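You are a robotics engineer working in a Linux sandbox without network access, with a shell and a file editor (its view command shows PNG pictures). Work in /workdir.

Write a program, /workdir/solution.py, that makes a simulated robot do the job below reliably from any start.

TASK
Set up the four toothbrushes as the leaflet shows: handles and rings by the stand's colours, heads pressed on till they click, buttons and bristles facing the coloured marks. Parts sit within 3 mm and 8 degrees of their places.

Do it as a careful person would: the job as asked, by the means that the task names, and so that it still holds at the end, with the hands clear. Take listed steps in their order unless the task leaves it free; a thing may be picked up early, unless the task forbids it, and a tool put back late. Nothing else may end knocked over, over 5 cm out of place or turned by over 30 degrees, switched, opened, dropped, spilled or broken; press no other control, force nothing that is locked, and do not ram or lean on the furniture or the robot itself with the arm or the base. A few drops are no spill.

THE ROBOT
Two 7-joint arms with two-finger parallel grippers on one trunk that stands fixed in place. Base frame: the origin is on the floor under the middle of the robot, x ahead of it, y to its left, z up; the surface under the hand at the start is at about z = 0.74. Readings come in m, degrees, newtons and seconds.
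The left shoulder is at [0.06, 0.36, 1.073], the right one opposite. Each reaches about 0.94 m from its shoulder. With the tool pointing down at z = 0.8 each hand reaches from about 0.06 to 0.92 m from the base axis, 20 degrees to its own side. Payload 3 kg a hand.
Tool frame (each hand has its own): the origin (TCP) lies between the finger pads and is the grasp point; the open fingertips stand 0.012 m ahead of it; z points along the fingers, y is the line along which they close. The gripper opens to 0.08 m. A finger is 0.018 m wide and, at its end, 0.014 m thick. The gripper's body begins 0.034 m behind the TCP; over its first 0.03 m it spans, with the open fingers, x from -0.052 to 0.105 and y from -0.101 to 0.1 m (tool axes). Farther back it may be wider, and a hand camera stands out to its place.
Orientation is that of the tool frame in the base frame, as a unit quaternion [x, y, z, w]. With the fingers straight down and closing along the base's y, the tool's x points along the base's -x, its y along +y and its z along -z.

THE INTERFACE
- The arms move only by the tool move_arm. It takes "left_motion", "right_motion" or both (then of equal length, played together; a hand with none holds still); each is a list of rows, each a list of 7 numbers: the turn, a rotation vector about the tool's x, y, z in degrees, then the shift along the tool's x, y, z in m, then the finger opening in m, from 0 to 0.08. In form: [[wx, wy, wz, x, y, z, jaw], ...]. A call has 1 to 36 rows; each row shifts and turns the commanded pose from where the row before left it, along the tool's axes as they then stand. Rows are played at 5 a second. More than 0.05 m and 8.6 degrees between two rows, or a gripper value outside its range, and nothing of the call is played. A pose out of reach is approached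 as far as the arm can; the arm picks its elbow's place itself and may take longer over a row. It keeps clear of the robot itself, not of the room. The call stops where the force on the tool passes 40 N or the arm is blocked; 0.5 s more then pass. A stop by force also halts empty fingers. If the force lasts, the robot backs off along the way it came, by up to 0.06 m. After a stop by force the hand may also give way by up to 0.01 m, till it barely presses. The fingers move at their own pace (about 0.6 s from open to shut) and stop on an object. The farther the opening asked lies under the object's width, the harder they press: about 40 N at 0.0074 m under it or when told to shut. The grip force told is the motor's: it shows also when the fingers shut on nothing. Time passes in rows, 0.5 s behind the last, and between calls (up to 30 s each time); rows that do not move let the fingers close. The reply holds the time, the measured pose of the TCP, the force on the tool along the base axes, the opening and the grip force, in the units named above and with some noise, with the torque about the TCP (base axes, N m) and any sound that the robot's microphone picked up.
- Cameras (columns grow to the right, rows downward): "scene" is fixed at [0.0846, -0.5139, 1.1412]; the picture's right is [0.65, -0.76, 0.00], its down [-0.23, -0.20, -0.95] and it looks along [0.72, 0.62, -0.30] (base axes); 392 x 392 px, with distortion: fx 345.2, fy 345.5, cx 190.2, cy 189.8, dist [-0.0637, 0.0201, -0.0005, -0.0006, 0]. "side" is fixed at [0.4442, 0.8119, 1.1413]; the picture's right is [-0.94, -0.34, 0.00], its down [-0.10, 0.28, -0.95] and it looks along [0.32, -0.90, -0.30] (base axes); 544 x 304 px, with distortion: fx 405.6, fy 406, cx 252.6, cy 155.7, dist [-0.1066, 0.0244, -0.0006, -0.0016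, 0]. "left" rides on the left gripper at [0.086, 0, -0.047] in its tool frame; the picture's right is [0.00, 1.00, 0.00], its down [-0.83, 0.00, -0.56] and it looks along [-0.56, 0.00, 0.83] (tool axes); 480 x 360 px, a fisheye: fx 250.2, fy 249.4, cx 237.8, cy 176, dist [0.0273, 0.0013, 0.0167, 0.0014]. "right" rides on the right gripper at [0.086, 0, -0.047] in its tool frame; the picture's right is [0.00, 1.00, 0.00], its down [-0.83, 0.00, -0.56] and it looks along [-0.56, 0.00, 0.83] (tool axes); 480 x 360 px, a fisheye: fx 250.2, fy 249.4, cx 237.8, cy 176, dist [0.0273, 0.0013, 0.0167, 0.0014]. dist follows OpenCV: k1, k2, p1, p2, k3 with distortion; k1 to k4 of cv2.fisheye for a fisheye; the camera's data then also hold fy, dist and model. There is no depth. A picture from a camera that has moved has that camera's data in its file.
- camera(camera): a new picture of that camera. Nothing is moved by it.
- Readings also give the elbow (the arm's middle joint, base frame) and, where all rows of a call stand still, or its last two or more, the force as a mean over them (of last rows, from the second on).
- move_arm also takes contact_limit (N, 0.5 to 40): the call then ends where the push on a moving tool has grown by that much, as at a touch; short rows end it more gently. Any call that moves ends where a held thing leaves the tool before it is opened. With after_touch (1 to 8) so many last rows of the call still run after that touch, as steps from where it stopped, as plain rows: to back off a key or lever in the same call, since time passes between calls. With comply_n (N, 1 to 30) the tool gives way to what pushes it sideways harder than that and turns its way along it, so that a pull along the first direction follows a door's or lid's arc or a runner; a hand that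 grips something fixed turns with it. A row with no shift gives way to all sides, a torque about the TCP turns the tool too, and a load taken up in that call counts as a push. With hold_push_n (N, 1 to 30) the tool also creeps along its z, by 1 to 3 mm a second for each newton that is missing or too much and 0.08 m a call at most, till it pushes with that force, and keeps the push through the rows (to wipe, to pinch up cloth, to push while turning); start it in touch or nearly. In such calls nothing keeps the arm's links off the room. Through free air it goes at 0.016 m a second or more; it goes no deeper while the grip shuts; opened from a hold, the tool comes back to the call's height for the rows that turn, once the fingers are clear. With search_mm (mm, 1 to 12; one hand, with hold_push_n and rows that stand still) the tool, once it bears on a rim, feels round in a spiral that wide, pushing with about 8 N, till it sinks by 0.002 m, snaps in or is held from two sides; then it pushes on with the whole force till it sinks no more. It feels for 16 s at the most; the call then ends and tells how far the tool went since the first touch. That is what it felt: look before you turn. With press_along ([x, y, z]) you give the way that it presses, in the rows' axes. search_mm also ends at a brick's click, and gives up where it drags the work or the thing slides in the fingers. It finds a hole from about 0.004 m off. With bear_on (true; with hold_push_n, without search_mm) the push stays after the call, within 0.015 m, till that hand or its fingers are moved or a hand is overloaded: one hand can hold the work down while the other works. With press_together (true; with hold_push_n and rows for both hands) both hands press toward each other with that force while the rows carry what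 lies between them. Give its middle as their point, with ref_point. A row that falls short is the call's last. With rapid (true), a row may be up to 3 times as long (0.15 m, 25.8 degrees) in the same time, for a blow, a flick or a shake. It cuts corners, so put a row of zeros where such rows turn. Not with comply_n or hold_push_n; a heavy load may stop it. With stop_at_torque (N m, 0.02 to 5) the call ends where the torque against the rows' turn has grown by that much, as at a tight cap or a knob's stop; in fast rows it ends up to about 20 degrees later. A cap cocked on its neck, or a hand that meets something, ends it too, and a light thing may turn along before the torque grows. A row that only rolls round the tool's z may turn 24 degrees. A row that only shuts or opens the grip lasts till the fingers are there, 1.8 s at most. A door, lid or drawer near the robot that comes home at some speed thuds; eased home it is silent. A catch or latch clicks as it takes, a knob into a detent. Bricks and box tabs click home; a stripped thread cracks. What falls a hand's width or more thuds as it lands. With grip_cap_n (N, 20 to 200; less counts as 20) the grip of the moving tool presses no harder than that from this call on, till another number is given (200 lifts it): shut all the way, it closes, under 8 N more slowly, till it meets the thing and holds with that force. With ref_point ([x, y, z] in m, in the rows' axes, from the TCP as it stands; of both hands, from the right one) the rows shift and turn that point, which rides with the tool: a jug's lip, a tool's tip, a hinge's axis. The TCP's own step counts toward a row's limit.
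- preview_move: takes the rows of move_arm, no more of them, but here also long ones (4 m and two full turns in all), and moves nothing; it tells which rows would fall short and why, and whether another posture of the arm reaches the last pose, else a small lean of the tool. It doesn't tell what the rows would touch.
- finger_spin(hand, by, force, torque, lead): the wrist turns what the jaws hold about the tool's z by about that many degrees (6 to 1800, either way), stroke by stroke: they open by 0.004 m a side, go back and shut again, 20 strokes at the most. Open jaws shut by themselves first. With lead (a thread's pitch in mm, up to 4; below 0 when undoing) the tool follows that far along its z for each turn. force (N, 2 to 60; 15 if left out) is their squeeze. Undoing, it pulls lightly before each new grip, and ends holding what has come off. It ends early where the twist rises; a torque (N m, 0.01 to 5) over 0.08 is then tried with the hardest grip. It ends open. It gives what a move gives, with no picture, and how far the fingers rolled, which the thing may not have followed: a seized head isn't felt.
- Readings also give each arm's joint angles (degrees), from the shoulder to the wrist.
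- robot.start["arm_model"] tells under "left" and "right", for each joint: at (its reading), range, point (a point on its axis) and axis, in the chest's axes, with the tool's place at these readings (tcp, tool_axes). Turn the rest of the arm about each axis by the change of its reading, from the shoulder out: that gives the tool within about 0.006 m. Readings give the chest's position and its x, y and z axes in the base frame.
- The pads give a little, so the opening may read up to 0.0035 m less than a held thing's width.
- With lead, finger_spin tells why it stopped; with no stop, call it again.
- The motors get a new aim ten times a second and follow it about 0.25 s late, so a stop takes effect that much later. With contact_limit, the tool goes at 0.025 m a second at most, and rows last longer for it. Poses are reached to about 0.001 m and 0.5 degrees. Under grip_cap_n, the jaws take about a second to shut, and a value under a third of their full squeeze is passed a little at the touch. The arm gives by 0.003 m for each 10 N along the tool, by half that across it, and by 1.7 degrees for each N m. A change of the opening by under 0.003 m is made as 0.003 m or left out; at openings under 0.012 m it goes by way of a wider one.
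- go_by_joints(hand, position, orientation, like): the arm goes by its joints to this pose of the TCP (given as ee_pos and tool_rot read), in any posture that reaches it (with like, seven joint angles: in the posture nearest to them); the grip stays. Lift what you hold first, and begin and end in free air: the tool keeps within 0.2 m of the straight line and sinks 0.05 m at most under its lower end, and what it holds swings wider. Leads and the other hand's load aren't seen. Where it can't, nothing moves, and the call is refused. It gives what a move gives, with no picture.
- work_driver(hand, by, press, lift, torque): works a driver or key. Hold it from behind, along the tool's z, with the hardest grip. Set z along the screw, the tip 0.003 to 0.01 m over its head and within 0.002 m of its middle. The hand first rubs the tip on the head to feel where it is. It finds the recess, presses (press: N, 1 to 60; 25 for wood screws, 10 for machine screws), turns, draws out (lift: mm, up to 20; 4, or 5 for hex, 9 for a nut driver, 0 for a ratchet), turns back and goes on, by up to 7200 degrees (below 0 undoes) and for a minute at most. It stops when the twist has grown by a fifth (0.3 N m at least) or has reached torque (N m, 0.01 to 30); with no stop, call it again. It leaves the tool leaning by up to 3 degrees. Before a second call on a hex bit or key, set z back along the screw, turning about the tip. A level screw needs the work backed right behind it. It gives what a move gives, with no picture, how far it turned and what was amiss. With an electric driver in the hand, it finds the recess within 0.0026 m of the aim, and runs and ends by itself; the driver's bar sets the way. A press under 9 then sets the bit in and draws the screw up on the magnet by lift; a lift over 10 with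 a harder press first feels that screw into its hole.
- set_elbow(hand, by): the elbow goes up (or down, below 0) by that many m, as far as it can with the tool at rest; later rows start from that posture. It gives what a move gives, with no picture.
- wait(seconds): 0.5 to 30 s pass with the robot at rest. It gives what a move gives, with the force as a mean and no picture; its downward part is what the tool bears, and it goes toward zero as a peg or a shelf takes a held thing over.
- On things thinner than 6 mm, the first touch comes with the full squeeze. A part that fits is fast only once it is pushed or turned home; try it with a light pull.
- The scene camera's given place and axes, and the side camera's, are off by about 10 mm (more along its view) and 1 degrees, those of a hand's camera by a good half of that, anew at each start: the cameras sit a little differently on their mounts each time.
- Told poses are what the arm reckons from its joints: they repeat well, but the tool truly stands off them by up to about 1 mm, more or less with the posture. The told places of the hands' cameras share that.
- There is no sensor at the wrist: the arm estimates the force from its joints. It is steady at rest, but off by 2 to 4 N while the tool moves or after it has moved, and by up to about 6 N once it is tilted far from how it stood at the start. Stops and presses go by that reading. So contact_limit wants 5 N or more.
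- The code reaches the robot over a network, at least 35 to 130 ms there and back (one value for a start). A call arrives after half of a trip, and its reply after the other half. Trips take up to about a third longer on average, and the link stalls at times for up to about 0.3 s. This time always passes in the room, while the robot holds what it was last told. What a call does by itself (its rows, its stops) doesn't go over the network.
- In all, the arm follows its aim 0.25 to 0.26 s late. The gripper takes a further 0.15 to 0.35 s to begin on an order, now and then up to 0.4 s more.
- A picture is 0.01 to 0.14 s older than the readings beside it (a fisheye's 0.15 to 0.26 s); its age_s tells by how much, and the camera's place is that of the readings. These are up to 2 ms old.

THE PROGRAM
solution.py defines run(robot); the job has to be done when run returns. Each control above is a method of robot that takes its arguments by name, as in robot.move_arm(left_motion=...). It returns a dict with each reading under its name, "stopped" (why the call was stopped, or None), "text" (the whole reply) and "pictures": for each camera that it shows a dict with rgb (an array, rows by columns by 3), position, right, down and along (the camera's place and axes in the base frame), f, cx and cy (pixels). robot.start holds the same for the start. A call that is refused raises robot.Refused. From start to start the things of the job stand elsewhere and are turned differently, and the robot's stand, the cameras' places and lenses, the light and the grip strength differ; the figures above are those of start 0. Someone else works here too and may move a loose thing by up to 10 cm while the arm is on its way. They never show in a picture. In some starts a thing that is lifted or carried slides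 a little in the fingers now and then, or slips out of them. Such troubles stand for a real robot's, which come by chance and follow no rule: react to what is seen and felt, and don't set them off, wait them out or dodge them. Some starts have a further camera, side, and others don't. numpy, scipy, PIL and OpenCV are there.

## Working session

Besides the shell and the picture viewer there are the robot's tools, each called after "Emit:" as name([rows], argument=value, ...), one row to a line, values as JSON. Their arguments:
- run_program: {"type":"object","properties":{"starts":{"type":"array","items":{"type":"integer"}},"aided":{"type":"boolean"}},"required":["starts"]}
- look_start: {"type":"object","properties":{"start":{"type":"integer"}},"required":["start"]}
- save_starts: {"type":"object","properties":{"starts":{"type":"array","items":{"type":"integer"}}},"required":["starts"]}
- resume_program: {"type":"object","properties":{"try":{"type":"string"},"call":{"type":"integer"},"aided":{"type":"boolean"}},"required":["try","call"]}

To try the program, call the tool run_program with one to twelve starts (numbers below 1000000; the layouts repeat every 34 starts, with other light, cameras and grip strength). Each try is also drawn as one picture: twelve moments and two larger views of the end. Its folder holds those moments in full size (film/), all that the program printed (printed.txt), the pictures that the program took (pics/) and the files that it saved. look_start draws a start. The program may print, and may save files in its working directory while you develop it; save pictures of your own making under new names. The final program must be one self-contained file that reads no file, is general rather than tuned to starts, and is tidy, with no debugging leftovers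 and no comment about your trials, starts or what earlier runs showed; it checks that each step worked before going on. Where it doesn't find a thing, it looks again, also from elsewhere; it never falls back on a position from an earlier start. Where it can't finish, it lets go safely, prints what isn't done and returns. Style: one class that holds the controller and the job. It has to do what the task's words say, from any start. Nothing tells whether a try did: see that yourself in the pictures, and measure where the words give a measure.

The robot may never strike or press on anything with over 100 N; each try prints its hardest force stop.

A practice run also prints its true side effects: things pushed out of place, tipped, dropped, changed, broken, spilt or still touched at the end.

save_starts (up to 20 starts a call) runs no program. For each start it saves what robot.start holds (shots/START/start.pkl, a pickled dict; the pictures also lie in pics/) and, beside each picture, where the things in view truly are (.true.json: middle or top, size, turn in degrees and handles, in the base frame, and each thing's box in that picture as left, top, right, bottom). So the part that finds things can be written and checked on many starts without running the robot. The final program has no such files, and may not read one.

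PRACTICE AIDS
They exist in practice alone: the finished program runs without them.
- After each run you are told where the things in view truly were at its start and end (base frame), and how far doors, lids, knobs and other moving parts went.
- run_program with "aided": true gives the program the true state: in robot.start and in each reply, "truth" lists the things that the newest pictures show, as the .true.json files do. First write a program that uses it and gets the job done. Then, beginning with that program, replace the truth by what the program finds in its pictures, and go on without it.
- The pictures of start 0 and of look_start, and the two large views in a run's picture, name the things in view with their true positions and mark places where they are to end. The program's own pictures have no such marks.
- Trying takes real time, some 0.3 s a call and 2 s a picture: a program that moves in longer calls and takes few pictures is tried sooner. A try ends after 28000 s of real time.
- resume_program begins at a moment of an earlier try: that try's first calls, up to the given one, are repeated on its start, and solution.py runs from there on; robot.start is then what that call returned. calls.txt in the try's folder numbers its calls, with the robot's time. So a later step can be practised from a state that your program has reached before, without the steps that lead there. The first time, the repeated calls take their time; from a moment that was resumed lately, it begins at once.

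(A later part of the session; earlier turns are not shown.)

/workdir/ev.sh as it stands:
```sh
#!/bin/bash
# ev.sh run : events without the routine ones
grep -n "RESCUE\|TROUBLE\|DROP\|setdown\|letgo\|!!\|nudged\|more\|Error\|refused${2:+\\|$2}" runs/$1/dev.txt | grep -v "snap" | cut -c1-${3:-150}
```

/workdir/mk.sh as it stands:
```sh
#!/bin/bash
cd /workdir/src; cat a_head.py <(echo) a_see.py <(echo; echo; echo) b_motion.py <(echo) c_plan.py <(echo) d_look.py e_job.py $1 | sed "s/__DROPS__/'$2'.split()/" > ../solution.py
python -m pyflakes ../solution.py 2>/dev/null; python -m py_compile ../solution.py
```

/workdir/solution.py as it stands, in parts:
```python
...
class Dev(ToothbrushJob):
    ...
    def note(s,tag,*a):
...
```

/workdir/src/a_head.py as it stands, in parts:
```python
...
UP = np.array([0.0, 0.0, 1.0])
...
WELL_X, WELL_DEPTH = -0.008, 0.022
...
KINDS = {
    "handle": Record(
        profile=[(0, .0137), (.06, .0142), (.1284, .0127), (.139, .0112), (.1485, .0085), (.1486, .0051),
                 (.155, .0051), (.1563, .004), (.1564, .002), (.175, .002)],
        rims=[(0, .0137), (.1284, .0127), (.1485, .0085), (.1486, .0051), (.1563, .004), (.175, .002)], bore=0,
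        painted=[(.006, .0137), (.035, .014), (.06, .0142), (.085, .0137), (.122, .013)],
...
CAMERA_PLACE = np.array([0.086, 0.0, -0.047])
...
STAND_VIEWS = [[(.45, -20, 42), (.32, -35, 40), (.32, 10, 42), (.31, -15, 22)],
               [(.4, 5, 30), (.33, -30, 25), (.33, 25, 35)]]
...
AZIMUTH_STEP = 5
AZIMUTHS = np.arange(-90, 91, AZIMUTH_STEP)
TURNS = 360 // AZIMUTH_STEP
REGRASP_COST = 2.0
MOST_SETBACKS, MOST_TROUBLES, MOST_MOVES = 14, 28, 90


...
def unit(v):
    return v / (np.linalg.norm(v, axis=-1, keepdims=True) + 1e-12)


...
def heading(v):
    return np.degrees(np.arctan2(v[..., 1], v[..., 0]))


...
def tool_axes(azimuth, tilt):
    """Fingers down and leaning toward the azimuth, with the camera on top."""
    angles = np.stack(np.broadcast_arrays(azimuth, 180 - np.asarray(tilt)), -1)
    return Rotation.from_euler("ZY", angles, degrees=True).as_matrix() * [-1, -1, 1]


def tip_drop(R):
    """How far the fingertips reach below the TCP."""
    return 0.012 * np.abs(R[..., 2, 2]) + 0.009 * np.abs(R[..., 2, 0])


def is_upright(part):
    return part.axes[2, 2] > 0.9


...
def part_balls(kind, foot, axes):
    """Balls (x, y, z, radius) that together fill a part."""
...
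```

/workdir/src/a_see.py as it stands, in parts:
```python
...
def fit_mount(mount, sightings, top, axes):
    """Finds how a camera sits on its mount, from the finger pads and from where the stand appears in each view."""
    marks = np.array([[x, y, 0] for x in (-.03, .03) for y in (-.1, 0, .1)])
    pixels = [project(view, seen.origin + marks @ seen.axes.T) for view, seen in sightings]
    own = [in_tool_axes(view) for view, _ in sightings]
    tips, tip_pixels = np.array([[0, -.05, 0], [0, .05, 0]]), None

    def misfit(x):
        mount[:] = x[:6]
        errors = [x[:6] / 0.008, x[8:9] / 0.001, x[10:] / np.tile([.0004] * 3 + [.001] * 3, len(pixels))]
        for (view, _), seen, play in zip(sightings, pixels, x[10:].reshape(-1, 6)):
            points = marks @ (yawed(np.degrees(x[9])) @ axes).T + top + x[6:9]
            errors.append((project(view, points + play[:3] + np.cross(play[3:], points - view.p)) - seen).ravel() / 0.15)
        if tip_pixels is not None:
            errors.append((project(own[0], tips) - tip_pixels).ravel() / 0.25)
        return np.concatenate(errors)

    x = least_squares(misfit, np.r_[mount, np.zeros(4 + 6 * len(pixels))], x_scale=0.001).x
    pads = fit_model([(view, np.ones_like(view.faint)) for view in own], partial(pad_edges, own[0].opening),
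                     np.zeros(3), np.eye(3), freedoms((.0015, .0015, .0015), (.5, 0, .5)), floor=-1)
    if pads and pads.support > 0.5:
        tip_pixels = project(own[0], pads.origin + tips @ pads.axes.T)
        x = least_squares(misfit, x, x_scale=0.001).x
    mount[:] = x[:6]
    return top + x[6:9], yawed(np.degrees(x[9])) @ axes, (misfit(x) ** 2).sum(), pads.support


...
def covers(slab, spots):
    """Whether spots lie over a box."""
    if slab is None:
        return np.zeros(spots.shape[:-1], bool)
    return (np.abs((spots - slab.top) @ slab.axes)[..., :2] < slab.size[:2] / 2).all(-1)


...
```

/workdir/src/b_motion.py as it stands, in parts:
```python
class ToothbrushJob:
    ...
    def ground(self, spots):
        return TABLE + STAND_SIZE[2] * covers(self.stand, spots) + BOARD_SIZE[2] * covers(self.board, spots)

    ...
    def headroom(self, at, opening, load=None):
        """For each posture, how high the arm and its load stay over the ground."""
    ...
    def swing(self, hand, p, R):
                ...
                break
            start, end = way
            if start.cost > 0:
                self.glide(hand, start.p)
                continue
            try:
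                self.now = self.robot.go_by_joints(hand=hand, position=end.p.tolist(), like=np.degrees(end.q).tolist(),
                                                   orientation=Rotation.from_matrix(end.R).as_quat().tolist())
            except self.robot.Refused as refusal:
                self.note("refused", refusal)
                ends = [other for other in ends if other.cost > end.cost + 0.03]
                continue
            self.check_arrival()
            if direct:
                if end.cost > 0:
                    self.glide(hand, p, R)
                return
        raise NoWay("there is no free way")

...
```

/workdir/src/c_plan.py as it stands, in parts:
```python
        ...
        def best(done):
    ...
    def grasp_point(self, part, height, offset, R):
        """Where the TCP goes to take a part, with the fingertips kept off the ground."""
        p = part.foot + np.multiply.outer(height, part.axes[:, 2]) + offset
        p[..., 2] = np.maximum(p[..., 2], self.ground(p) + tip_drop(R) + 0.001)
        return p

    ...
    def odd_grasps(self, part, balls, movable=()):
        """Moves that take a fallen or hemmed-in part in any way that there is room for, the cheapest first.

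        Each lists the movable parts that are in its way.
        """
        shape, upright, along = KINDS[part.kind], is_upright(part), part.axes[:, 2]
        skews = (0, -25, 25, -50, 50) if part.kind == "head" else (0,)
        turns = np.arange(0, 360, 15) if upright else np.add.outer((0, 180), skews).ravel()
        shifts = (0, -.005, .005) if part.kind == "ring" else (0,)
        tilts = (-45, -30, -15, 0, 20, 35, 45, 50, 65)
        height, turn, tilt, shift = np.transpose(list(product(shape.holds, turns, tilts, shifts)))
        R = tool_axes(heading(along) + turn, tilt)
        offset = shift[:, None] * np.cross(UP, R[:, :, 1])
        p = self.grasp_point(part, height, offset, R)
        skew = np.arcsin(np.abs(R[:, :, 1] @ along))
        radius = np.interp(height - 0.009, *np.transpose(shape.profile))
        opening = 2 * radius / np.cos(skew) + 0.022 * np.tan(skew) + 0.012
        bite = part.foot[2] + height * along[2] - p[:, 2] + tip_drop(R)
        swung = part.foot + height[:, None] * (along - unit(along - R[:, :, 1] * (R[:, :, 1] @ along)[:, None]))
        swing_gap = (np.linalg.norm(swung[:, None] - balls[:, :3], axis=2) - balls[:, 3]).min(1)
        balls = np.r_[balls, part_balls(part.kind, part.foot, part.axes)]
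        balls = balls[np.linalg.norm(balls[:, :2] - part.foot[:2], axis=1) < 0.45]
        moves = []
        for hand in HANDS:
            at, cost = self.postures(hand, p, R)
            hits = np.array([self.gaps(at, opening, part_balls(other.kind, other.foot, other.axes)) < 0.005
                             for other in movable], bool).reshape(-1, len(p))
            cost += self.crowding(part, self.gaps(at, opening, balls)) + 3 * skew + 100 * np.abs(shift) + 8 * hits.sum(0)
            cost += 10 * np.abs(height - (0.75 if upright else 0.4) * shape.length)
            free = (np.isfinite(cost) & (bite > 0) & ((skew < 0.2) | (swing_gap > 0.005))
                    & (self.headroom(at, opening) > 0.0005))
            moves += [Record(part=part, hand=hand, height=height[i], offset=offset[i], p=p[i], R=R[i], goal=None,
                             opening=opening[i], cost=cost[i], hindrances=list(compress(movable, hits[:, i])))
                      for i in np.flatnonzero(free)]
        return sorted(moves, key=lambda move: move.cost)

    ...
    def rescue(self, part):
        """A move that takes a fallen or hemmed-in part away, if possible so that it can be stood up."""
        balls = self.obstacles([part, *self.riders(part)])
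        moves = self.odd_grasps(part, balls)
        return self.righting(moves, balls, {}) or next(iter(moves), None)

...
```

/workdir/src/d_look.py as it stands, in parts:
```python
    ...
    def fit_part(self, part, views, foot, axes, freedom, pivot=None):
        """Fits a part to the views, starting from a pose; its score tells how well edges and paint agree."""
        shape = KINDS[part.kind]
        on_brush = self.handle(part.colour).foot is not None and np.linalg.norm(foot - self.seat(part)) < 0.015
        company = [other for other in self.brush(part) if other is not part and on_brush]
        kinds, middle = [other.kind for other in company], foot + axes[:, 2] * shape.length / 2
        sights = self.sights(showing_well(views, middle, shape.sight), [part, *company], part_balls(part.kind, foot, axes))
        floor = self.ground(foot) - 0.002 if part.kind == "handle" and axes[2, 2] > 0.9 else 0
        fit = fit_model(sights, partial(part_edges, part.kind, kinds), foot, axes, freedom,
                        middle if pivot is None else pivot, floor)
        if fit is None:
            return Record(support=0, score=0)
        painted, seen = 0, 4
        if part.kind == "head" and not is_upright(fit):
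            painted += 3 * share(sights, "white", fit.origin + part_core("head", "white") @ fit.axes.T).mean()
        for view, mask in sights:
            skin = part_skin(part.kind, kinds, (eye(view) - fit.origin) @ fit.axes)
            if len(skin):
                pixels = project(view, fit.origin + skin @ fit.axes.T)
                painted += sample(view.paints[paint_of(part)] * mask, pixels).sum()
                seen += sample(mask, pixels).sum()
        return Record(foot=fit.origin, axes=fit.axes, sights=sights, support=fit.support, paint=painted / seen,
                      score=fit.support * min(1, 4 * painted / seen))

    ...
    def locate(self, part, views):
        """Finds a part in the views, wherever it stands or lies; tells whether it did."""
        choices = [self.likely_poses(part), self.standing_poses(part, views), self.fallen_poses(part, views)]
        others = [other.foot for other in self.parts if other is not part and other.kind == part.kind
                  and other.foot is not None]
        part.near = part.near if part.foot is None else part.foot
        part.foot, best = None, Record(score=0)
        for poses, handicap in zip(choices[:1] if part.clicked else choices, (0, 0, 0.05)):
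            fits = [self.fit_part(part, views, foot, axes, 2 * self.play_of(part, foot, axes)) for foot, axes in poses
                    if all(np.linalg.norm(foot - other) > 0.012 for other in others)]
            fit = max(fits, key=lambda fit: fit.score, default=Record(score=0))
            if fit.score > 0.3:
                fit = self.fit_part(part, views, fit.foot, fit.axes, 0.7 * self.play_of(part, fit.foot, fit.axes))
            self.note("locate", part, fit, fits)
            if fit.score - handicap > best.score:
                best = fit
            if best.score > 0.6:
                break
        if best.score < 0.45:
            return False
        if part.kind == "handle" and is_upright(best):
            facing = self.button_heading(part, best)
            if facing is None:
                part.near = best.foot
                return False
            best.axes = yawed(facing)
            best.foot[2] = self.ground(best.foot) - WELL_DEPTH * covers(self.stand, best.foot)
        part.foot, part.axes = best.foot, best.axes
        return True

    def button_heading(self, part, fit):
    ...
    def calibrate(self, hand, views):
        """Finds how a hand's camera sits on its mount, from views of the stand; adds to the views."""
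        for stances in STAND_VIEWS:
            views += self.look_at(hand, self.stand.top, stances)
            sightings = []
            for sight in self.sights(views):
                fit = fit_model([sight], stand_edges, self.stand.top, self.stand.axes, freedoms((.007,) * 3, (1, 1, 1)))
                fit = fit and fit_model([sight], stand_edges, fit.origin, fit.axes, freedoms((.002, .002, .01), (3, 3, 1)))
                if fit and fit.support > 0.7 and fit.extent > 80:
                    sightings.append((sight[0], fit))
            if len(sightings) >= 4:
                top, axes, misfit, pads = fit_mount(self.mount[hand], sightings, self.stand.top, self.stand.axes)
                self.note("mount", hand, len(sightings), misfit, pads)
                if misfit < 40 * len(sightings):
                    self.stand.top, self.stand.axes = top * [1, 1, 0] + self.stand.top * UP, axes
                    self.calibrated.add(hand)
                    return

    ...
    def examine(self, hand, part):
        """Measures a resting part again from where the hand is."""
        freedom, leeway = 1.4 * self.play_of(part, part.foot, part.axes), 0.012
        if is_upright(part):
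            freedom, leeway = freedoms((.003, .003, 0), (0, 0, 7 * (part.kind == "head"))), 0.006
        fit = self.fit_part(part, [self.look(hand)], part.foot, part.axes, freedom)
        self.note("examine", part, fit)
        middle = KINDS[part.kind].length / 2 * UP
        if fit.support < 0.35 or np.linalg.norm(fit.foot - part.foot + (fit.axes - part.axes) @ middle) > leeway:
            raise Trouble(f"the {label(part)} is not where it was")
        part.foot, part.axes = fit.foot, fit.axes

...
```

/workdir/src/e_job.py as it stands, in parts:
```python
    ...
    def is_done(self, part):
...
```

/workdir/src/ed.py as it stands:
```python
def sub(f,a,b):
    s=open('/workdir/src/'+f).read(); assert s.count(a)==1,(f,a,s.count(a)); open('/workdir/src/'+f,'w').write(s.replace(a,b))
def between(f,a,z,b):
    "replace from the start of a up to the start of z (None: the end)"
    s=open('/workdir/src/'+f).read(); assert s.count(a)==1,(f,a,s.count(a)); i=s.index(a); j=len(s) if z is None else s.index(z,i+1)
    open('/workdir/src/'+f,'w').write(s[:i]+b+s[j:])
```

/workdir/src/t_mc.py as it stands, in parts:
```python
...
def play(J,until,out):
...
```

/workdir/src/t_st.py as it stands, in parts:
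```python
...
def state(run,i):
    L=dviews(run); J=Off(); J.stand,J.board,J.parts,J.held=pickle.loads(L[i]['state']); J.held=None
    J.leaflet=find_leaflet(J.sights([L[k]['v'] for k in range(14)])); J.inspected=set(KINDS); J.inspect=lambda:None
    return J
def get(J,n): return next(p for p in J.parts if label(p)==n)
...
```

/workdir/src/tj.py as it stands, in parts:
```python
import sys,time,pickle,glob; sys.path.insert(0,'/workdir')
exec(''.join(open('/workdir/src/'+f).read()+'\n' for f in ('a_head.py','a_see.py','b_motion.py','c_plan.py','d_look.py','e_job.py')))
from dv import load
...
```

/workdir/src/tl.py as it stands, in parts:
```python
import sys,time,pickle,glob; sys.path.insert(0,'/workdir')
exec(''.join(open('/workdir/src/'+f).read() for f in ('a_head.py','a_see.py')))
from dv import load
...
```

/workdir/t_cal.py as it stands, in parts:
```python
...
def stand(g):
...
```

View /workdir/v/a.png

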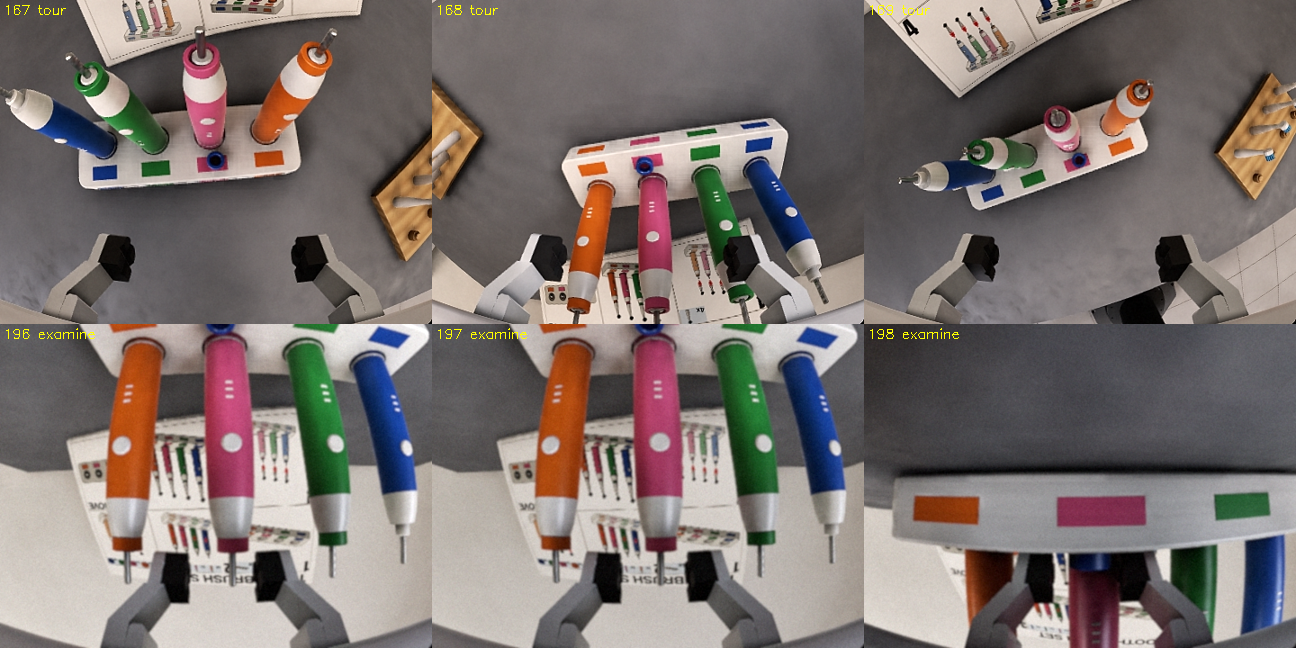

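```bash
cd /workdir/src && python - <<'EOF'
from ed import *
between('c_plan.py','''        skews = (0, -25, 25, -50, 50) if part.kind''','''        balls = np.r_[balls, part_balls(part.kind, part.foot''','''        skews, shifts = ((0,), (0, -.005, .005)) if part.kind == "ring" else ((0, -25, 25, -50, 50), (0,))
        turns = np.arange(0, 360, 15) if upright else np.add.outer((0, 180), skews).ravel()
        height, turn, tilt, shift = np.transpose(list(product(shape.holds, turns, ODD_TILTS, shifts)))
        R = tool_axes(heading(along) + turn, tilt)
        offset = shift[:, None] * np.cross(UP, R[:, :, 1])
        p, middle = self.grasp_point(part, height, offset, R), part.foot + height[:, None] * along
        skew = np.arcsin(np.abs(R[:, :, 1] @ along))
        radius = np.interp(height - 0.009, *np.transpose(shape.profile))
        opening = np.minimum(2 * radius / np.cos(skew) + 0.022 * np.tan(skew) + 0.012, 0.08)
        squared = unit(along - R[:, :, 1] * (R[:, :, 1] @ along)[:, None])
        swung = middle + (np.linspace(0, shape.length, 4)[:, None] - height)[..., None] * squared
        swing_gap = (np.linalg.norm(swung[:, :, None] - balls[:, :3], axis=3) - balls[:, 3]).min((0, 2))
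        sound = ((p[:, 2] - tip_drop(R) < middle[:, 2]) & (p[:, 2] + R[:, 2] @ CAMERA_PLACE > part.foot[2])
                 & ((skew < 0.2) | (swing_gap > shape.width * 0.6)))
''')
sub('c_plan.py','''            free = (np.isfinite(cost) & (bite > 0) & ((skew < 0.2) | (swing_gap > 0.005))
                    & (self.headroom(at, opening) > 0.0005))
''','''            free = sound & np.isfinite(cost) & (self.headroom(at, opening) > 0.0005)
''')
sub('a_head.py','''TURNS = 360 // AZIMUTH_STEP
''','''TURNS = 360 // AZIMUTH_STEP
ODD_TILTS = (-45, -30, -15, 0, 20, 35, 45, 50, 58)
''')
sub('d_look.py','''        """Measures a resting part again from where the hand is."""''','''        """Measures a resting part again from where the hand is, if it is in view from there."""''')
sub('d_look.py','''        middle = KINDS[part.kind].length / 2 * UP
        if fit.support < 0.35 or''','''        if fit is UNSEEN:
            return
        middle = KINDS[part.kind].length / 2 * UP
        if fit.support < 0.35 or''')
sub('d_look.py','return Record(support=0, score=0)','return UNSEEN')
sub('d_look.py','part.foot, best = None, Record(score=0)','part.foot, best = None, UNSEEN')
sub('d_look.py','default=Record(score=0))','default=UNSEEN)')
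sub('a_head.py','''REGRASP_COST = 2.0
''','''REGRASP_COST = 2.0
UNSEEN = Record(support=0, score=0)
''')
EOF
sed -i 's/UNSEEN/NO_FIT/g' a_head.py d_look.py
cat > t_st2.py <<'EOF'
from t_st import *
from t_mc import play
for run,i,n in [('022_start223',170,'blue ring'),('022_start225',153,'orange ring'),('022_start224',54,'pink handle'),('022_start226',52,'green handle')]:
    J=state(run,i); p=get(J,n); p.setbacks=0; out=[]; t=time.time()
    m=J.rescue(p); print(m and (m.hand,m.R[:,2],m.R[:,0],m.cost,m.offset))
    print(play(J,lambda:J.is_done(p),out),out,time.time()-t)
EOF
timeout 500 python t_st2.py
```

```text
('left', array([ 0.8192,  0.2195, -0.5299]), array([0.5119, 0.1372, 0.848 ]), 2.4992494458924797, array([ 0.,  0., -0.]))
True ['bri^2', 'bri>'] 2.9638023376464844
('right', array([ 0.25 ,  0.433, -0.866]), array([-0.433, -0.75 , -0.5  ]), 2.6256149655732166, array([-0.0025, -0.0043,  0.    ]))
True ['ori^3', 'ori>'] 3.036156177520752
None
False [] 1.7903242111206055
None
False [] 1.283667802810669
```

```bash
cd /workdir && ./mk.sh z_dev.py "" && head -3 runs/022_start223/calls.txt | cut -c1-150; grep -n " 109[3-9]\." runs/022_start223/calls.txt | cut -c1-100; grep -n " 7\(29\|3[0-4]\)\." runs/022_start225/calls.txt | cut -c1-100
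```

```text
1 1.2 s move_arm
2 2.0 s move_arm
3 3.2 s move_arm
703:703 1093.4 s move_arm
704:704 1095.0 s wait
705:705 1096.0 s move_arm
706:706 1097.6 s move_arm
707:707 1099.2 s move_arm
509:509 730.3 s wait
510:510 731.5 s move_arm
511:511 733.0 s move_arm
512:512 734.6 s move_arm
```

Emit:
resume_program(try="022_start223", call=705, aided=true)

```text
start 223: the program ran to its end; ended at 2981 s after 1123 calls; force stops 0; side effects: none; picture: runs/023_start223/film.png
truly, at the start (base frame, m): blue toothbrush handle middle [0.637, 0.277, 0.828], turned -45.0 degrees; blue marker ring middle [0.68, -0.326, 0.768], turned -63.0 degrees; green toothbrush handle middle [0.869, 0.272, 0.828], turned -147.0 degrees; green marker ring middle [0.635, -0.236, 0.768], turned -63.0 degrees; pink toothbrush handle middle [0.705, 0.28, 0.828], turned -62.0 degrees; pink marker ring middle [0.702, -0.371, 0.768], turned -63.0 degrees; orange toothbrush handle middle [0.669, 0.2, 0.828], turned -122.0 degrees; orange marker ring middle [0.657, -0.281, 0.768], turned -63.0 degrees; brush head middle [0.683, -0.212, 0.79], turned -83.0 degrees; brush head middle [0.706, -0.257, 0.79], turned -48.0 degrees; brush head middle [0.728, -0.302, 0.79], turned -63.0 degrees; brush head middle [0.751, -0.347, 0.79], turned -33.0 degrees; brush head board middle [0.694, -0.291, 0.754], turned -63.0 degrees; toothbrush charging stand middle [0.778, 0.05, 0.755], turned -90.0 degrees
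truly, at the end (base frame, m): blue toothbrush handle middle [0.787, 0.136, 0.835], turned -91.0 degrees; blue marker ring middle [0.787, 0.136, 0.9], turned -28.0 degrees; green toothbrush handle middle [0.786, 0.079, 0.835], turned -91.0 degrees; green marker ring middle [0.786, 0.079, 0.9], turned -36.0 degrees; pink toothbrush handle middle [0.787, 0.021, 0.835], turned -90.0 degrees; pink marker ring middle [0.787, 0.021, 0.9], turned -68.0 degrees; orange toothbrush handle middle [0.787, -0.037, 0.835], turned -89.0 degrees; orange marker ring middle [0.787, -0.037, 0.9], turned -54.0 degrees; brush head middle [0.785, 0.136, 0.94], turned -90.0 degrees; brush head middle [0.784, 0.079, 0.94], turned -90.0 degrees; brush head middle [0.785, 0.021, 0.941], turned -89.0 degrees; brush head middle [0.785, -0.037, 0.94], turned -89.0 degrees
Looking again: the stand does not show well.
Looking again: the stand does not show well.
Looking again: the stand does not show well.
Looking again: the stand does not show well.
Looking again: the stand does not show well.
Looking again: the stand does not show well.
Looking again: the stand does not show well.
Looking again: the stand does not show well.
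Looking again: the stand does not show well.
Looking again: the stand does not show well.
Looking again: the stand does not show well.
Looking again: the stand does not show well.
Looking again: the stand does not show well.
All four toothbrushes are set up.
moves 6 ['TROUBLE the stand does not show well', 'TROUBLE the stand does not show well', 'TROUBLE the stand does not show well', 'TROUBLE the stand does not show well', 'TROUBLE the stand does not show well', 'TROUBLE the stand does not show well', 'TROUBLE the stand does not show well', 'TROUBLE the stand does not show well', 'TROUBLE the stand does not show well', 'TROUBLE the stand does not show well', 'TROUBLE the stand does not show well', 'TROUBLE the stand does not show well', 'TROUBLE the stand does not show well']
```

Emit:
resume_program(try="022_start225", call=510, aided=true)

```text
start 225: the program ran to its end; ended at 1378 s after 489 calls; force stops 0; side effects: none; picture: runs/024_start225/film.png
truly, at the start (base frame, m): blue toothbrush handle middle [0.659, 0.291, 0.828], turned -26.0 degrees; blue marker ring middle [0.682, -0.251, 0.768], turned -102.0 degrees; green toothbrush handle middle [0.932, 0.411, 0.828], turned -120.0 degrees; green marker ring middle [0.702, -0.153, 0.768], turned -102.0 degrees; pink toothbrush handle middle [0.843, 0.464, 0.828], turned -101.0 degrees; pink marker ring middle [0.672, -0.3, 0.768], turned -102.0 degrees; orange toothbrush handle middle [0.771, 0.346, 0.828], turned -79.0 degrees; orange marker ring middle [0.692, -0.202, 0.768], turned -102.0 degrees; brush head middle [0.755, -0.164, 0.79], turned -122.0 degrees; brush head middle [0.745, -0.214, 0.79], turned -87.0 degrees; brush head middle [0.735, -0.262, 0.79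], turned -102.0 degrees; brush head middle [0.725, -0.312, 0.79], turned -72.0 degrees; brush head board middle [0.714, -0.233, 0.754], turned -102.0 degrees
truly, at the end (base frame, m): blue toothbrush handle middle [0.837, 0.187, 0.835], turned -90.0 degrees; blue marker ring middle [0.836, 0.187, 0.9], turned -97.0 degrees; green toothbrush handle middle [0.836, 0.129, 0.835], turned -91.0 degrees; green marker ring middle [0.836, 0.129, 0.9], turned -97.0 degrees; pink toothbrush handle middle [0.837, 0.07, 0.835], turned -91.0 degrees; pink marker ring middle [0.836, 0.07, 0.9], turned -120.0 degrees; orange toothbrush handle middle [0.836, 0.013, 0.835], turned -89.0 degrees; orange marker ring middle [0.836, 0.013, 0.9], turned -178.0 degrees; brush head middle [0.835, 0.187, 0.94], turned -90.0 degrees; brush head middle [0.834, 0.129, 0.94], turned -90.0 degrees; brush head middle [0.835, 0.07, 0.94], turned -92.0 degrees; brush head middle [0.834, 0.013, 0.941], turned -91.0 degrees
All four toothbrushes are set up.
moves 9 []
```

```bash
cd /workdir && grep "mount" runs/023_start223/dev.txt | head -8; grep -h "mount" runs/01[5-9]*/dev.txt runs/022*/dev.txt | awk '{print $4, int($5)}' | sort | uniq -c | sort -k2,2n -k3,3n | awk '{printf "%s:%s(x%s) ",$2,$3,$1}'; echo; ./ev.sh 023_start223 | grep -v "show well"; ./ev.sh 024_start225; grep -A12 "ring.*RESCUE" runs/024_start225/dev.txt runs/023_start223/dev.txt -h | grep -v "locate\|button" | cut -c1-130
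```

```text
2358 mount left 5 41.26791455977306 0.9884687010719169
2391 mount right 5 101.68846940553088 0.9266899444942496
4:8(x1) 4:9(x1) 4:10(x1) 4:16(x1) 4:17(x1) 4:18(x1) 5:32(x1) 6:20(x1) 6:22(x1) 6:27(x2) 6:28(x3) 6:29(x1) 6:30(x4) 6:31(x1) 6:33(x1) 6:35(x1) 6:36(x1) 6:38(x1) 6:40(x1) 6:42(x1) 6:43(x2) 6:47(x1) 6:48(x1) 6:50(x2) 6:53(x1) 6:54(x1) 6:57(x1) 6:62(x1) 6:63(x1) 6:65(x1) 6:67(x1) 6:71(x1) 6:72(x1) 6:78(x1) 6:79(x1) 6:87(x1) 6:118(x1) 7:37(x1) 7:39(x1) 7:40(x1) 7:42(x1) 7:56(x1) 
70:2557 MOVE blue ring left tilt 58 az 15 h 0.0040 RESCUE open 0.029 cost 2.5 up 1.00 [0.757 0.018 0.771]
76:2585   setdown [0.626 -0.011 0.743] up 0.96 cost 0.8
79:2597   letgo [0.6268 -0.0119 0.7418] up 0.96 z 0.7562 F [-2.2 1.3 1.5] w 0.016
52: 897 MOVE orange ring right tilt -30 az -120 h 0.0040 RESCUE open 0.029 cost 2.6 up 1.00 [0.816 -0.016 0.769]
58: 923   setdown [0.677 -0.02 0.74] up 1.00 cost 0.6
59: 924 refused it found no way there; nothing moved
62: 937   letgo [0.6772 -0.02 0.7392] up 1.00 z 0.7563 F [-1.1 0.0 5.8] w 0.0159
 897 MOVE orange ring right tilt -30 az -120 h 0.0040 RESCUE open 0.029 cost 2.6 up 1.00 [0.816 -0.016 0.769]
 909   28 examine sup 0.75 d [-0.3 -0.3 0.0] rot  err [-0.3 -0.9 -1.2] 
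 910   29 examine sup 0.72 d [0.3 -0.1 0.0] rot  err [-0.1 -1.0 -1.2] 
 918   30 examine sup 0.68 d [1.4 4.1 0.0] rot  err [1.4 3.1 -1.2] 
 920    shut z 0.786 F [-1.7 -1.7 0.4] w 0.0159 q [10 68 20 64 5 27 -50]
 923   31 hold sup 0.81 d [-0.3 -0.2 -0.0] rot [-0.9 0.6 -0.0] err [1.2 3.0 -1.2] 
 923   setdown [0.677 -0.02 0.74] up 1.00 cost 0.6
 924 refused it found no way there; nothing moved
 931   32 hold sup 0.78 d [-0.5 0.0 0.1] rot  err [3.0 -1.4 -0.6] 
 933   33 hold sup 0.76 d [-0.1 0.0 0.0] rot  err [2.9 -1.4 -0.6] 
 937   letgo [0.6772 -0.02 0.7392] up 1.00 z 0.7563 F [-1.1 0.0 5.8] w 0.0159
--
2557 MOVE blue ring left tilt 58 az 15 h 0.0040 RESCUE open 0.029 cost 2.5 up 1.00 [0.757 0.018 0.771]
2568   242 examine sup 0.94 d [-0.4 -0.6 0.0] rot  err [-1.0 0.0 1.0] 
2570   243 examine sup 0.88 d [0.3 -0.0 0.0] rot  err [-0.7 -0.0 1.0] 
2580   244 examine sup 0.70 d [0.3 0.2 0.0] rot  err [-0.4 0.2 1.0] 
2582    shut z 0.7845 F [-0.7 0.9 -2.1] w 0.016 q [74 82 -58 90 -2 4 -95]
2585   245 hold sup 0.99 d [-0.7 -0.0 -0.2] rot [-0.5 3.1 0.0] err [-0.8 -0.4 0.6] 
2585   setdown [0.626 -0.011 0.743] up 0.96 cost 0.8
2590   246 hold sup 0.85 d [-0.2 -0.1 -1.2] rot [1.2 -0.6 -0.1] err [-0.9 -0.3 -0.6] TILT 13 
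2592   247 hold sup 0.82 d [0.0 0.0 -0.1] rot [0.5 -0.4 -0.0] err [-0.2 -0.3 -0.6] TILT 14 
2597   letgo [0.6268 -0.0119 0.7418] up 0.96 z 0.7562 F [-2.2 1.3 1.5] w 0.016
```

```bash
cd /workdir/src && python - <<'EOF'
from ed import *
sub('d_look.py','''        for stances in STAND_VIEWS:
''','''        for stances, least in zip(STAND_VIEWS, (0.7, 0.55)):
''')
sub('d_look.py','fit and fit.support > 0.7 and fit.extent > 80','fit and fit.support > least and fit.extent > 80')
sub('d_look.py','''                top, axes, misfit, pads = fit_mount(self.mount[hand], sightings, self.stand.top, self.stand.axes)
                self.note("mount", hand, len(sightings), misfit, pads)
''','''                top, axes, misfit = fit_mount(self.mount[hand], sightings, self.stand.top, self.stand.axes)
                self.note("mount", hand, len(sightings), misfit)
''')
sub('a_see.py','(misfit(x) ** 2).sum(), pads.support','(misfit(x) ** 2).sum()')
sub('d_look.py','''            best.foot[2] = self.ground(best.foot) - WELL_DEPTH * covers(self.stand, best.foot)
''','''            best.foot[2] = self.ground(best.foot) - WELL_DEPTH * covers(self.stand, best.foot)
        elif is_upright(best):
            best.foot[2] = max(best.foot[2], self.ground(best.foot))
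''')
sub('b_motion.py','''            except self.robot.Refused as refusal:
                self.note("refused", refusal)
''','''            except self.robot.Refused:
                self.note("refused")
''')
EOF
cd .. && cat > mk.sh <<'EOF'
#!/bin/bash
cd /workdir/src
cat a_head.py <(echo) a_see.py <(echo; echo; echo) b_motion.py <(echo) c_plan.py <(echo) d_look.py e_job.py $1 | sed "s/__DROPS__/'$2'.split()/" > ../solution.py
[ -z "$1" ] && python - <<'PY'
import re
s=open('/workdir/solution.py').read()
s=re.sub(r'^ *self\.note\(.*\n','',s,flags=re.M)
s=re.sub(r'\n{4,}','\n\n\n',s); s=re.sub(r'\n\n\n(    )',r'\n\n\1',s)
open('/workdir/solution.py','w').write(s.rstrip('\n')+'\n')
PY
python -m pyflakes ../solution.py 2>/dev/null; python -m py_compile ../solution.py
EOF
./mk.sh && wc solution.py && grep -c "note" solution.py; awk 'length>121' solution.py | wc -l; python -m pyflakes --version
```

```text
 1698 11024 91916 solution.py
0
4
python3.13: No module named pyflakes
```

Emit:
run_program(starts=[300,301,302,303,304,305])

```text
start 300: the program ran to its end; ended at 744 s after 612 calls; force stops 0; side effects: none; picture: runs/025_start300/film.png
truly, at the start (base frame, m): blue toothbrush handle middle [0.722, 0.168, 0.828], turned -89.0 degrees; blue marker ring middle [0.62, -0.259, 0.768], turned -126.0 degrees; green toothbrush handle middle [0.88, 0.298, 0.828], turned -159.0 degrees; green marker ring middle [0.679, -0.179, 0.768], turned -126.0 degrees; pink toothbrush handle middle [0.702, 0.282, 0.828], turned -88.0 degrees; pink marker ring middle [0.59, -0.3, 0.768], turned -126.0 degrees; orange toothbrush handle middle [0.811, 0.176, 0.828], turned -85.0 degrees; orange marker ring middle [0.649, -0.219, 0.768], turned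 -126.0 degrees; brush head middle [0.723, -0.21, 0.79], turned -146.0 degrees; brush head middle [0.693, -0.252, 0.79], turned -111.0 degrees; brush head middle [0.663, -0.291, 0.79], turned -126.0 degrees; brush head middle [0.634, -0.333, 0.79], turned -96.0 degrees; brush head board middle [0.657, -0.256, 0.754], turned -126.0 degrees; toothbrush charging stand middle [0.778, 0.0, 0.755], turned -90.0 degrees
truly, at the end (base frame, m): blue toothbrush handle middle [0.786, 0.087, 0.835], turned -90.0 degrees; blue marker ring middle [0.786, 0.087, 0.9], turned -117.0 degrees; green toothbrush handle middle [0.786, 0.029, 0.835], turned -91.0 degrees; green marker ring middle [0.786, 0.029, 0.9], turned -107.0 degrees; pink toothbrush handle middle [0.786, -0.028, 0.835], turned -89.0 degrees; pink marker ring middle [0.786, -0.028, 0.9], turned -97.0 degrees; orange toothbrush handle middle [0.786, -0.087, 0.835], turned -90.0 degrees; orange marker ring middle [0.786, -0.087, 0.9], turned -85.0 degrees; brush head middle [0.785, 0.087, 0.94], turned -92.0 degrees; brush head middle [0.785, 0.029, 0.94], turned -91.0 degrees; brush head middle [0.784, -0.028, 0.94], turned -90.0 degrees; brush head middle [0.784, -0.087, 0.94], turned -90.0 degrees
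All four toothbrushes are set up.

start 301: the program ran to its end; ended at 741 s after 590 calls; force stops 0; side effects: none; picture: runs/025_start301/film.png
truly, at the start (base frame, m): blue toothbrush handle middle [0.662, 0.214, 0.828], turned -87.0 degrees; blue marker ring middle [0.763, -0.34, 0.768], turned -114.0 degrees; green toothbrush handle middle [0.92, 0.265, 0.828], turned -127.0 degrees; green marker ring middle [0.804, -0.249, 0.768], turned -114.0 degrees; pink toothbrush handle middle [0.719, 0.188, 0.828], turned -113.0 degrees; pink marker ring middle [0.743, -0.386, 0.768], turned -114.0 degrees; orange toothbrush handle middle [0.816, 0.138, 0.828], turned -127.0 degrees; orange marker ring middle [0.784, -0.295, 0.768], turned -114.0 degrees; brush head middle [0.854, -0.271, 0.79], turned -134.0 degrees; brush head middle [0.833, -0.317, 0.79], turned -99.0 degrees; brush head middle [0.813, -0.363, 0.79], turned -114.0 degrees; brush head middle [0.792, -0.409, 0.79], turned -84.0 degrees; brush head board middle [0.799, -0.329, 0.754], turned -114.0 degrees; toothbrush charging stand middle [0.778, -0.05, 0.755], turned -90.0 degrees
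truly, at the end (base frame, m): blue toothbrush handle middle [0.786, 0.038, 0.835], turned -89.0 degrees; blue marker ring middle [0.786, 0.038, 0.9], turned -87.0 degrees; green toothbrush handle middle [0.787, -0.021, 0.835], turned -92.0 degrees; green marker ring middle [0.787, -0.021, 0.9], turned -39.0 degrees; pink toothbrush handle middle [0.786, -0.079, 0.835], turned -90.0 degrees; pink marker ring middle [0.786, -0.078, 0.9], turned -121.0 degrees; orange toothbrush handle middle [0.786, -0.136, 0.835], turned -91.0 degrees; orange marker ring middle [0.786, -0.136, 0.9], turned -89.0 degrees; brush head middle [0.784, 0.038, 0.94], turned -92.0 degrees; brush head middle [0.785, -0.021, 0.94], turned -92.0 degrees; brush head middle [0.785, -0.078, 0.94], turned -91.0 degrees; brush head middle [0.784, -0.136, 0.94], turned -91.0 degrees
All four toothbrushes are set up.

start 302: the program ran to its end; ended at 716 s after 585 calls; force stops 0; side effects: none; picture: runs/025_start302/film.png
truly, at the start (base frame, m): blue toothbrush handle middle [0.624, 0.157, 0.828], turned -95.0 degrees; blue marker ring middle [0.699, -0.246, 0.768], turned -122.0 degrees; green toothbrush handle middle [0.69, 0.289, 0.828], turned -163.0 degrees; green marker ring middle [0.751, -0.16, 0.768], turned -122.0 degrees; pink toothbrush handle middle [0.579, 0.3, 0.828], turned -101.0 degrees; pink marker ring middle [0.673, -0.288, 0.768], turned -122.0 degrees; orange toothbrush handle middle [0.875, 0.223, 0.828], turned -94.0 degrees; orange marker ring middle [0.725, -0.203, 0.768], turned -122.0 degrees; brush head middle [0.798, -0.188, 0.79], turned -142.0 degrees; brush head middle [0.771, -0.232, 0.79], turned -107.0 degrees; brush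 head middle [0.745, -0.274, 0.79], turned -122.0 degrees; brush head middle [0.719, -0.318, 0.79], turned -92.0 degrees
truly, at the end (base frame, m): blue toothbrush handle middle [0.785, 0.137, 0.835], turned -90.0 degrees; blue marker ring middle [0.785, 0.137, 0.9], turned -110.0 degrees; green toothbrush handle middle [0.786, 0.079, 0.835], turned -90.0 degrees; green marker ring middle [0.786, 0.08, 0.9], turned -117.0 degrees; pink toothbrush handle middle [0.786, 0.021, 0.835], turned -89.0 degrees; pink marker ring middle [0.786, 0.021, 0.9], turned -97.0 degrees; orange toothbrush handle middle [0.786, -0.037, 0.835], turned -91.0 degrees; orange marker ring middle [0.786, -0.037, 0.9], turned -82.0 degrees; brush head middle [0.784, 0.137, 0.94], turned -91.0 degrees; brush head middle [0.785, 0.08, 0.94], turned -92.0 degrees; brush head middle [0.784, 0.021, 0.94], turned -91.0 degrees; brush head middle [0.784, -0.037, 0.94], turned -90.0 degrees
All four toothbrushes are set up.

start 303: the program ran to its end; ended at 749 s after 564 calls; force stops 0; side effects: none; picture: runs/025_start303/film.png
truly, at the start (base frame, m): blue toothbrush handle middle [0.745, 0.15, 0.828], turned -99.0 degrees; blue marker ring middle [0.674, -0.304, 0.768], turned -74.0 degrees; green toothbrush handle middle [0.747, 0.385, 0.828], turned -103.0 degrees; green marker ring middle [0.646, -0.208, 0.768], turned -74.0 degrees; pink toothbrush handle middle [0.811, 0.35, 0.828], turned -107.0 degrees; pink marker ring middle [0.687, -0.352, 0.768], turned -74.0 degrees; orange toothbrush handle middle [0.753, 0.235, 0.828], turned -128.0 degrees; orange marker ring middle [0.66, -0.256, 0.768], turned -74.0 degrees; brush head middle [0.699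, -0.192, 0.79], turned -94.0 degrees; brush head middle [0.712, -0.241, 0.79], turned -59.0 degrees; brush head middle [0.726, -0.289, 0.79], turned -74.0 degrees; brush head middle [0.74, -0.338, 0.79], turned -44.0 degrees; brush head board middle [0.694, -0.272, 0.754], turned -74.0 degrees
truly, at the end (base frame, m): blue toothbrush handle middle [0.837, 0.087, 0.835], turned -91.0 degrees; blue marker ring middle [0.837, 0.087, 0.9], turned -121.0 degrees; green toothbrush handle middle [0.835, 0.029, 0.835], turned -90.0 degrees; green marker ring middle [0.835, 0.028, 0.9], turned -44.0 degrees; pink toothbrush handle middle [0.837, -0.029, 0.835], turned -92.0 degrees; pink marker ring middle [0.837, -0.029, 0.9], turned -65.0 degrees; orange toothbrush handle middle [0.837, -0.087, 0.835], turned -90.0 degrees; orange marker ring middle [0.837, -0.087, 0.9], turned -76.0 degrees; brush head middle [0.835, 0.087, 0.94], turned -91.0 degrees; brush head middle [0.834, 0.029, 0.94], turned -90.0 degrees; brush head middle [0.835, -0.029, 0.94], turned -92.0 degrees; brush head middle [0.835, -0.087, 0.94], turned -89.0 degrees
All four toothbrushes are set up.

start 304: the program ran to its end; ended at 998 s after 733 calls; force stops 0; side effects: none; picture: runs/025_start304/film.png
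truly, at the start (base frame, m): blue toothbrush handle middle [0.627, 0.24, 0.828], turned -73.0 degrees; blue marker ring middle [0.614, -0.352, 0.768], turned -82.0 degrees; green toothbrush handle middle [0.864, 0.355, 0.828], turned -144.0 degrees; green marker ring middle [0.599, -0.253, 0.768], turned -82.0 degrees; pink toothbrush handle middle [0.588, 0.302, 0.828], turned -51.0 degrees; pink marker ring middle [0.621, -0.402, 0.768], turned -82.0 degrees; orange toothbrush handle middle [0.768, 0.269, 0.828], turned -92.0 degrees; orange marker ring middle [0.607, -0.303, 0.768], turned -82.0 degrees; brush head middle [0.653, -0.245, 0.79], turned -102.0 degrees; brush head middle [0.66, -0.295, 0.79], turned -67.0 degrees; brush head middle [0.668, -0.344, 0.79], turned -82.0 degrees; brush head middle [0.675, -0.395, 0.79], turned -52.0 degrees; brush head board middle [0.638, -0.323, 0.754], turned -82.0 degrees; toothbrush charging stand middle [0.778, 0.0, 0.755], turned -90.0 degrees
truly, at the end (base frame, m): blue toothbrush handle middle [0.787, 0.087, 0.835], turned -92.0 degrees; blue marker ring middle [0.786, 0.088, 0.9], turned -71.0 degrees; green toothbrush handle middle [0.786, 0.029, 0.835], turned -91.0 degrees; green marker ring middle [0.786, 0.029, 0.9], turned -61.0 degrees; pink toothbrush handle middle [0.786, -0.029, 0.835], turned -91.0 degrees; pink marker ring middle [0.786, -0.029, 0.9], turned -78.0 degrees; orange toothbrush handle middle [0.786, -0.087, 0.835], turned -89.0 degrees; orange marker ring middle [0.786, -0.087, 0.9], turned -82.0 degrees; brush head middle [0.785, 0.087, 0.94], turned -89.0 degrees; brush head middle [0.784, 0.029, 0.94], turned -90.0 degrees; brush head middle [0.785, -0.029, 0.94], turned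 -90.0 degrees; brush head middle [0.784, -0.087, 0.94], turned -90.0 degrees; brush head board middle [0.638, -0.323, 0.754], turned -82.0 degrees
Looking again: the head for the blue handle has slipped out of the fingers.
All four toothbrushes are set up.

start 305: the program ran to its end; ended at 746 s after 617 calls; force stops 0; side effects: none; picture: runs/025_start305/film.png
truly, at the start (base frame, m): blue toothbrush handle middle [0.768, 0.334, 0.828], turned -95.0 degrees; blue marker ring middle [0.707, -0.149, 0.768], turned -103.0 degrees; green toothbrush handle middle [0.93, 0.425, 0.828], turned -93.0 degrees; green marker ring middle [0.729, -0.051, 0.768], turned -103.0 degrees; pink toothbrush handle middle [0.761, 0.421, 0.828], turned -100.0 degrees; pink marker ring middle [0.696, -0.198, 0.768], turned -103.0 degrees; orange toothbrush handle middle [0.835, 0.299, 0.828], turned -120.0 degrees; orange marker ring middle [0.718, -0.1, 0.768], turned -103.0 degrees; brush head middle [0.782, -0.063, 0.79], turned -123.0 degrees; brush head middle [0.771, -0.112, 0.79], turned -88.0 degrees; brush head middle [0.76, -0.161, 0.79], turned -103.0 degrees; brush head middle [0.749, -0.21, 0.79], turned -73.0 degrees; brush head board middle [0.74, -0.131, 0.754], turned -103.0 degrees
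truly, at the end (base frame, m): blue toothbrush handle middle [0.886, 0.186, 0.835], turned -91.0 degrees; blue marker ring middle [0.886, 0.186, 0.9], turned -92.0 degrees; green toothbrush handle middle [0.886, 0.128, 0.835], turned -92.0 degrees; green marker ring middle [0.886, 0.129, 0.9], turned -91.0 degrees; pink toothbrush handle middle [0.887, 0.071, 0.835], turned -90.0 degrees; pink marker ring middle [0.887, 0.071, 0.9], turned -84.0 degrees; orange toothbrush handle middle [0.886, 0.012, 0.835], turned -90.0 degrees; orange marker ring middle [0.886, 0.012, 0.9], turned -92.0 degrees; brush head middle [0.884, 0.186, 0.94], turned -90.0 degrees; brush head middle [0.885, 0.128, 0.94], turned -90.0 degrees; brush head middle [0.885, 0.071, 0.94], turned -88.0 degrees; brush head middle [0.885, 0.012, 0.94], turned -90.0 degrees
All four toothbrushes are set up.
```

```bash
cd /workdir; ls; mkdir -p old; cp solution.py old/final_v1.py; wc -l solution.py; ls runs | tail -20
```

```text
__pycache__
base.py
big.py
dv.py
ev.sh
geo.py
kin.py
lay.py
m0.pkl
mk.sh
mont.py
old
pics
pr.sh
runs
shots
solution.py
src
start0
t4.py
t_cal.py
tr.sh
v
1698 solution.py
019_start217
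019_start218
019_start219
019_start220
020_start221
020_start222
021_start222
022_start223
022_start224
022_start225
022_start226
022_start227
023_start223
024_start225
025_start300
025_start301
025_start302
025_start303
025_start304
025_start305
```

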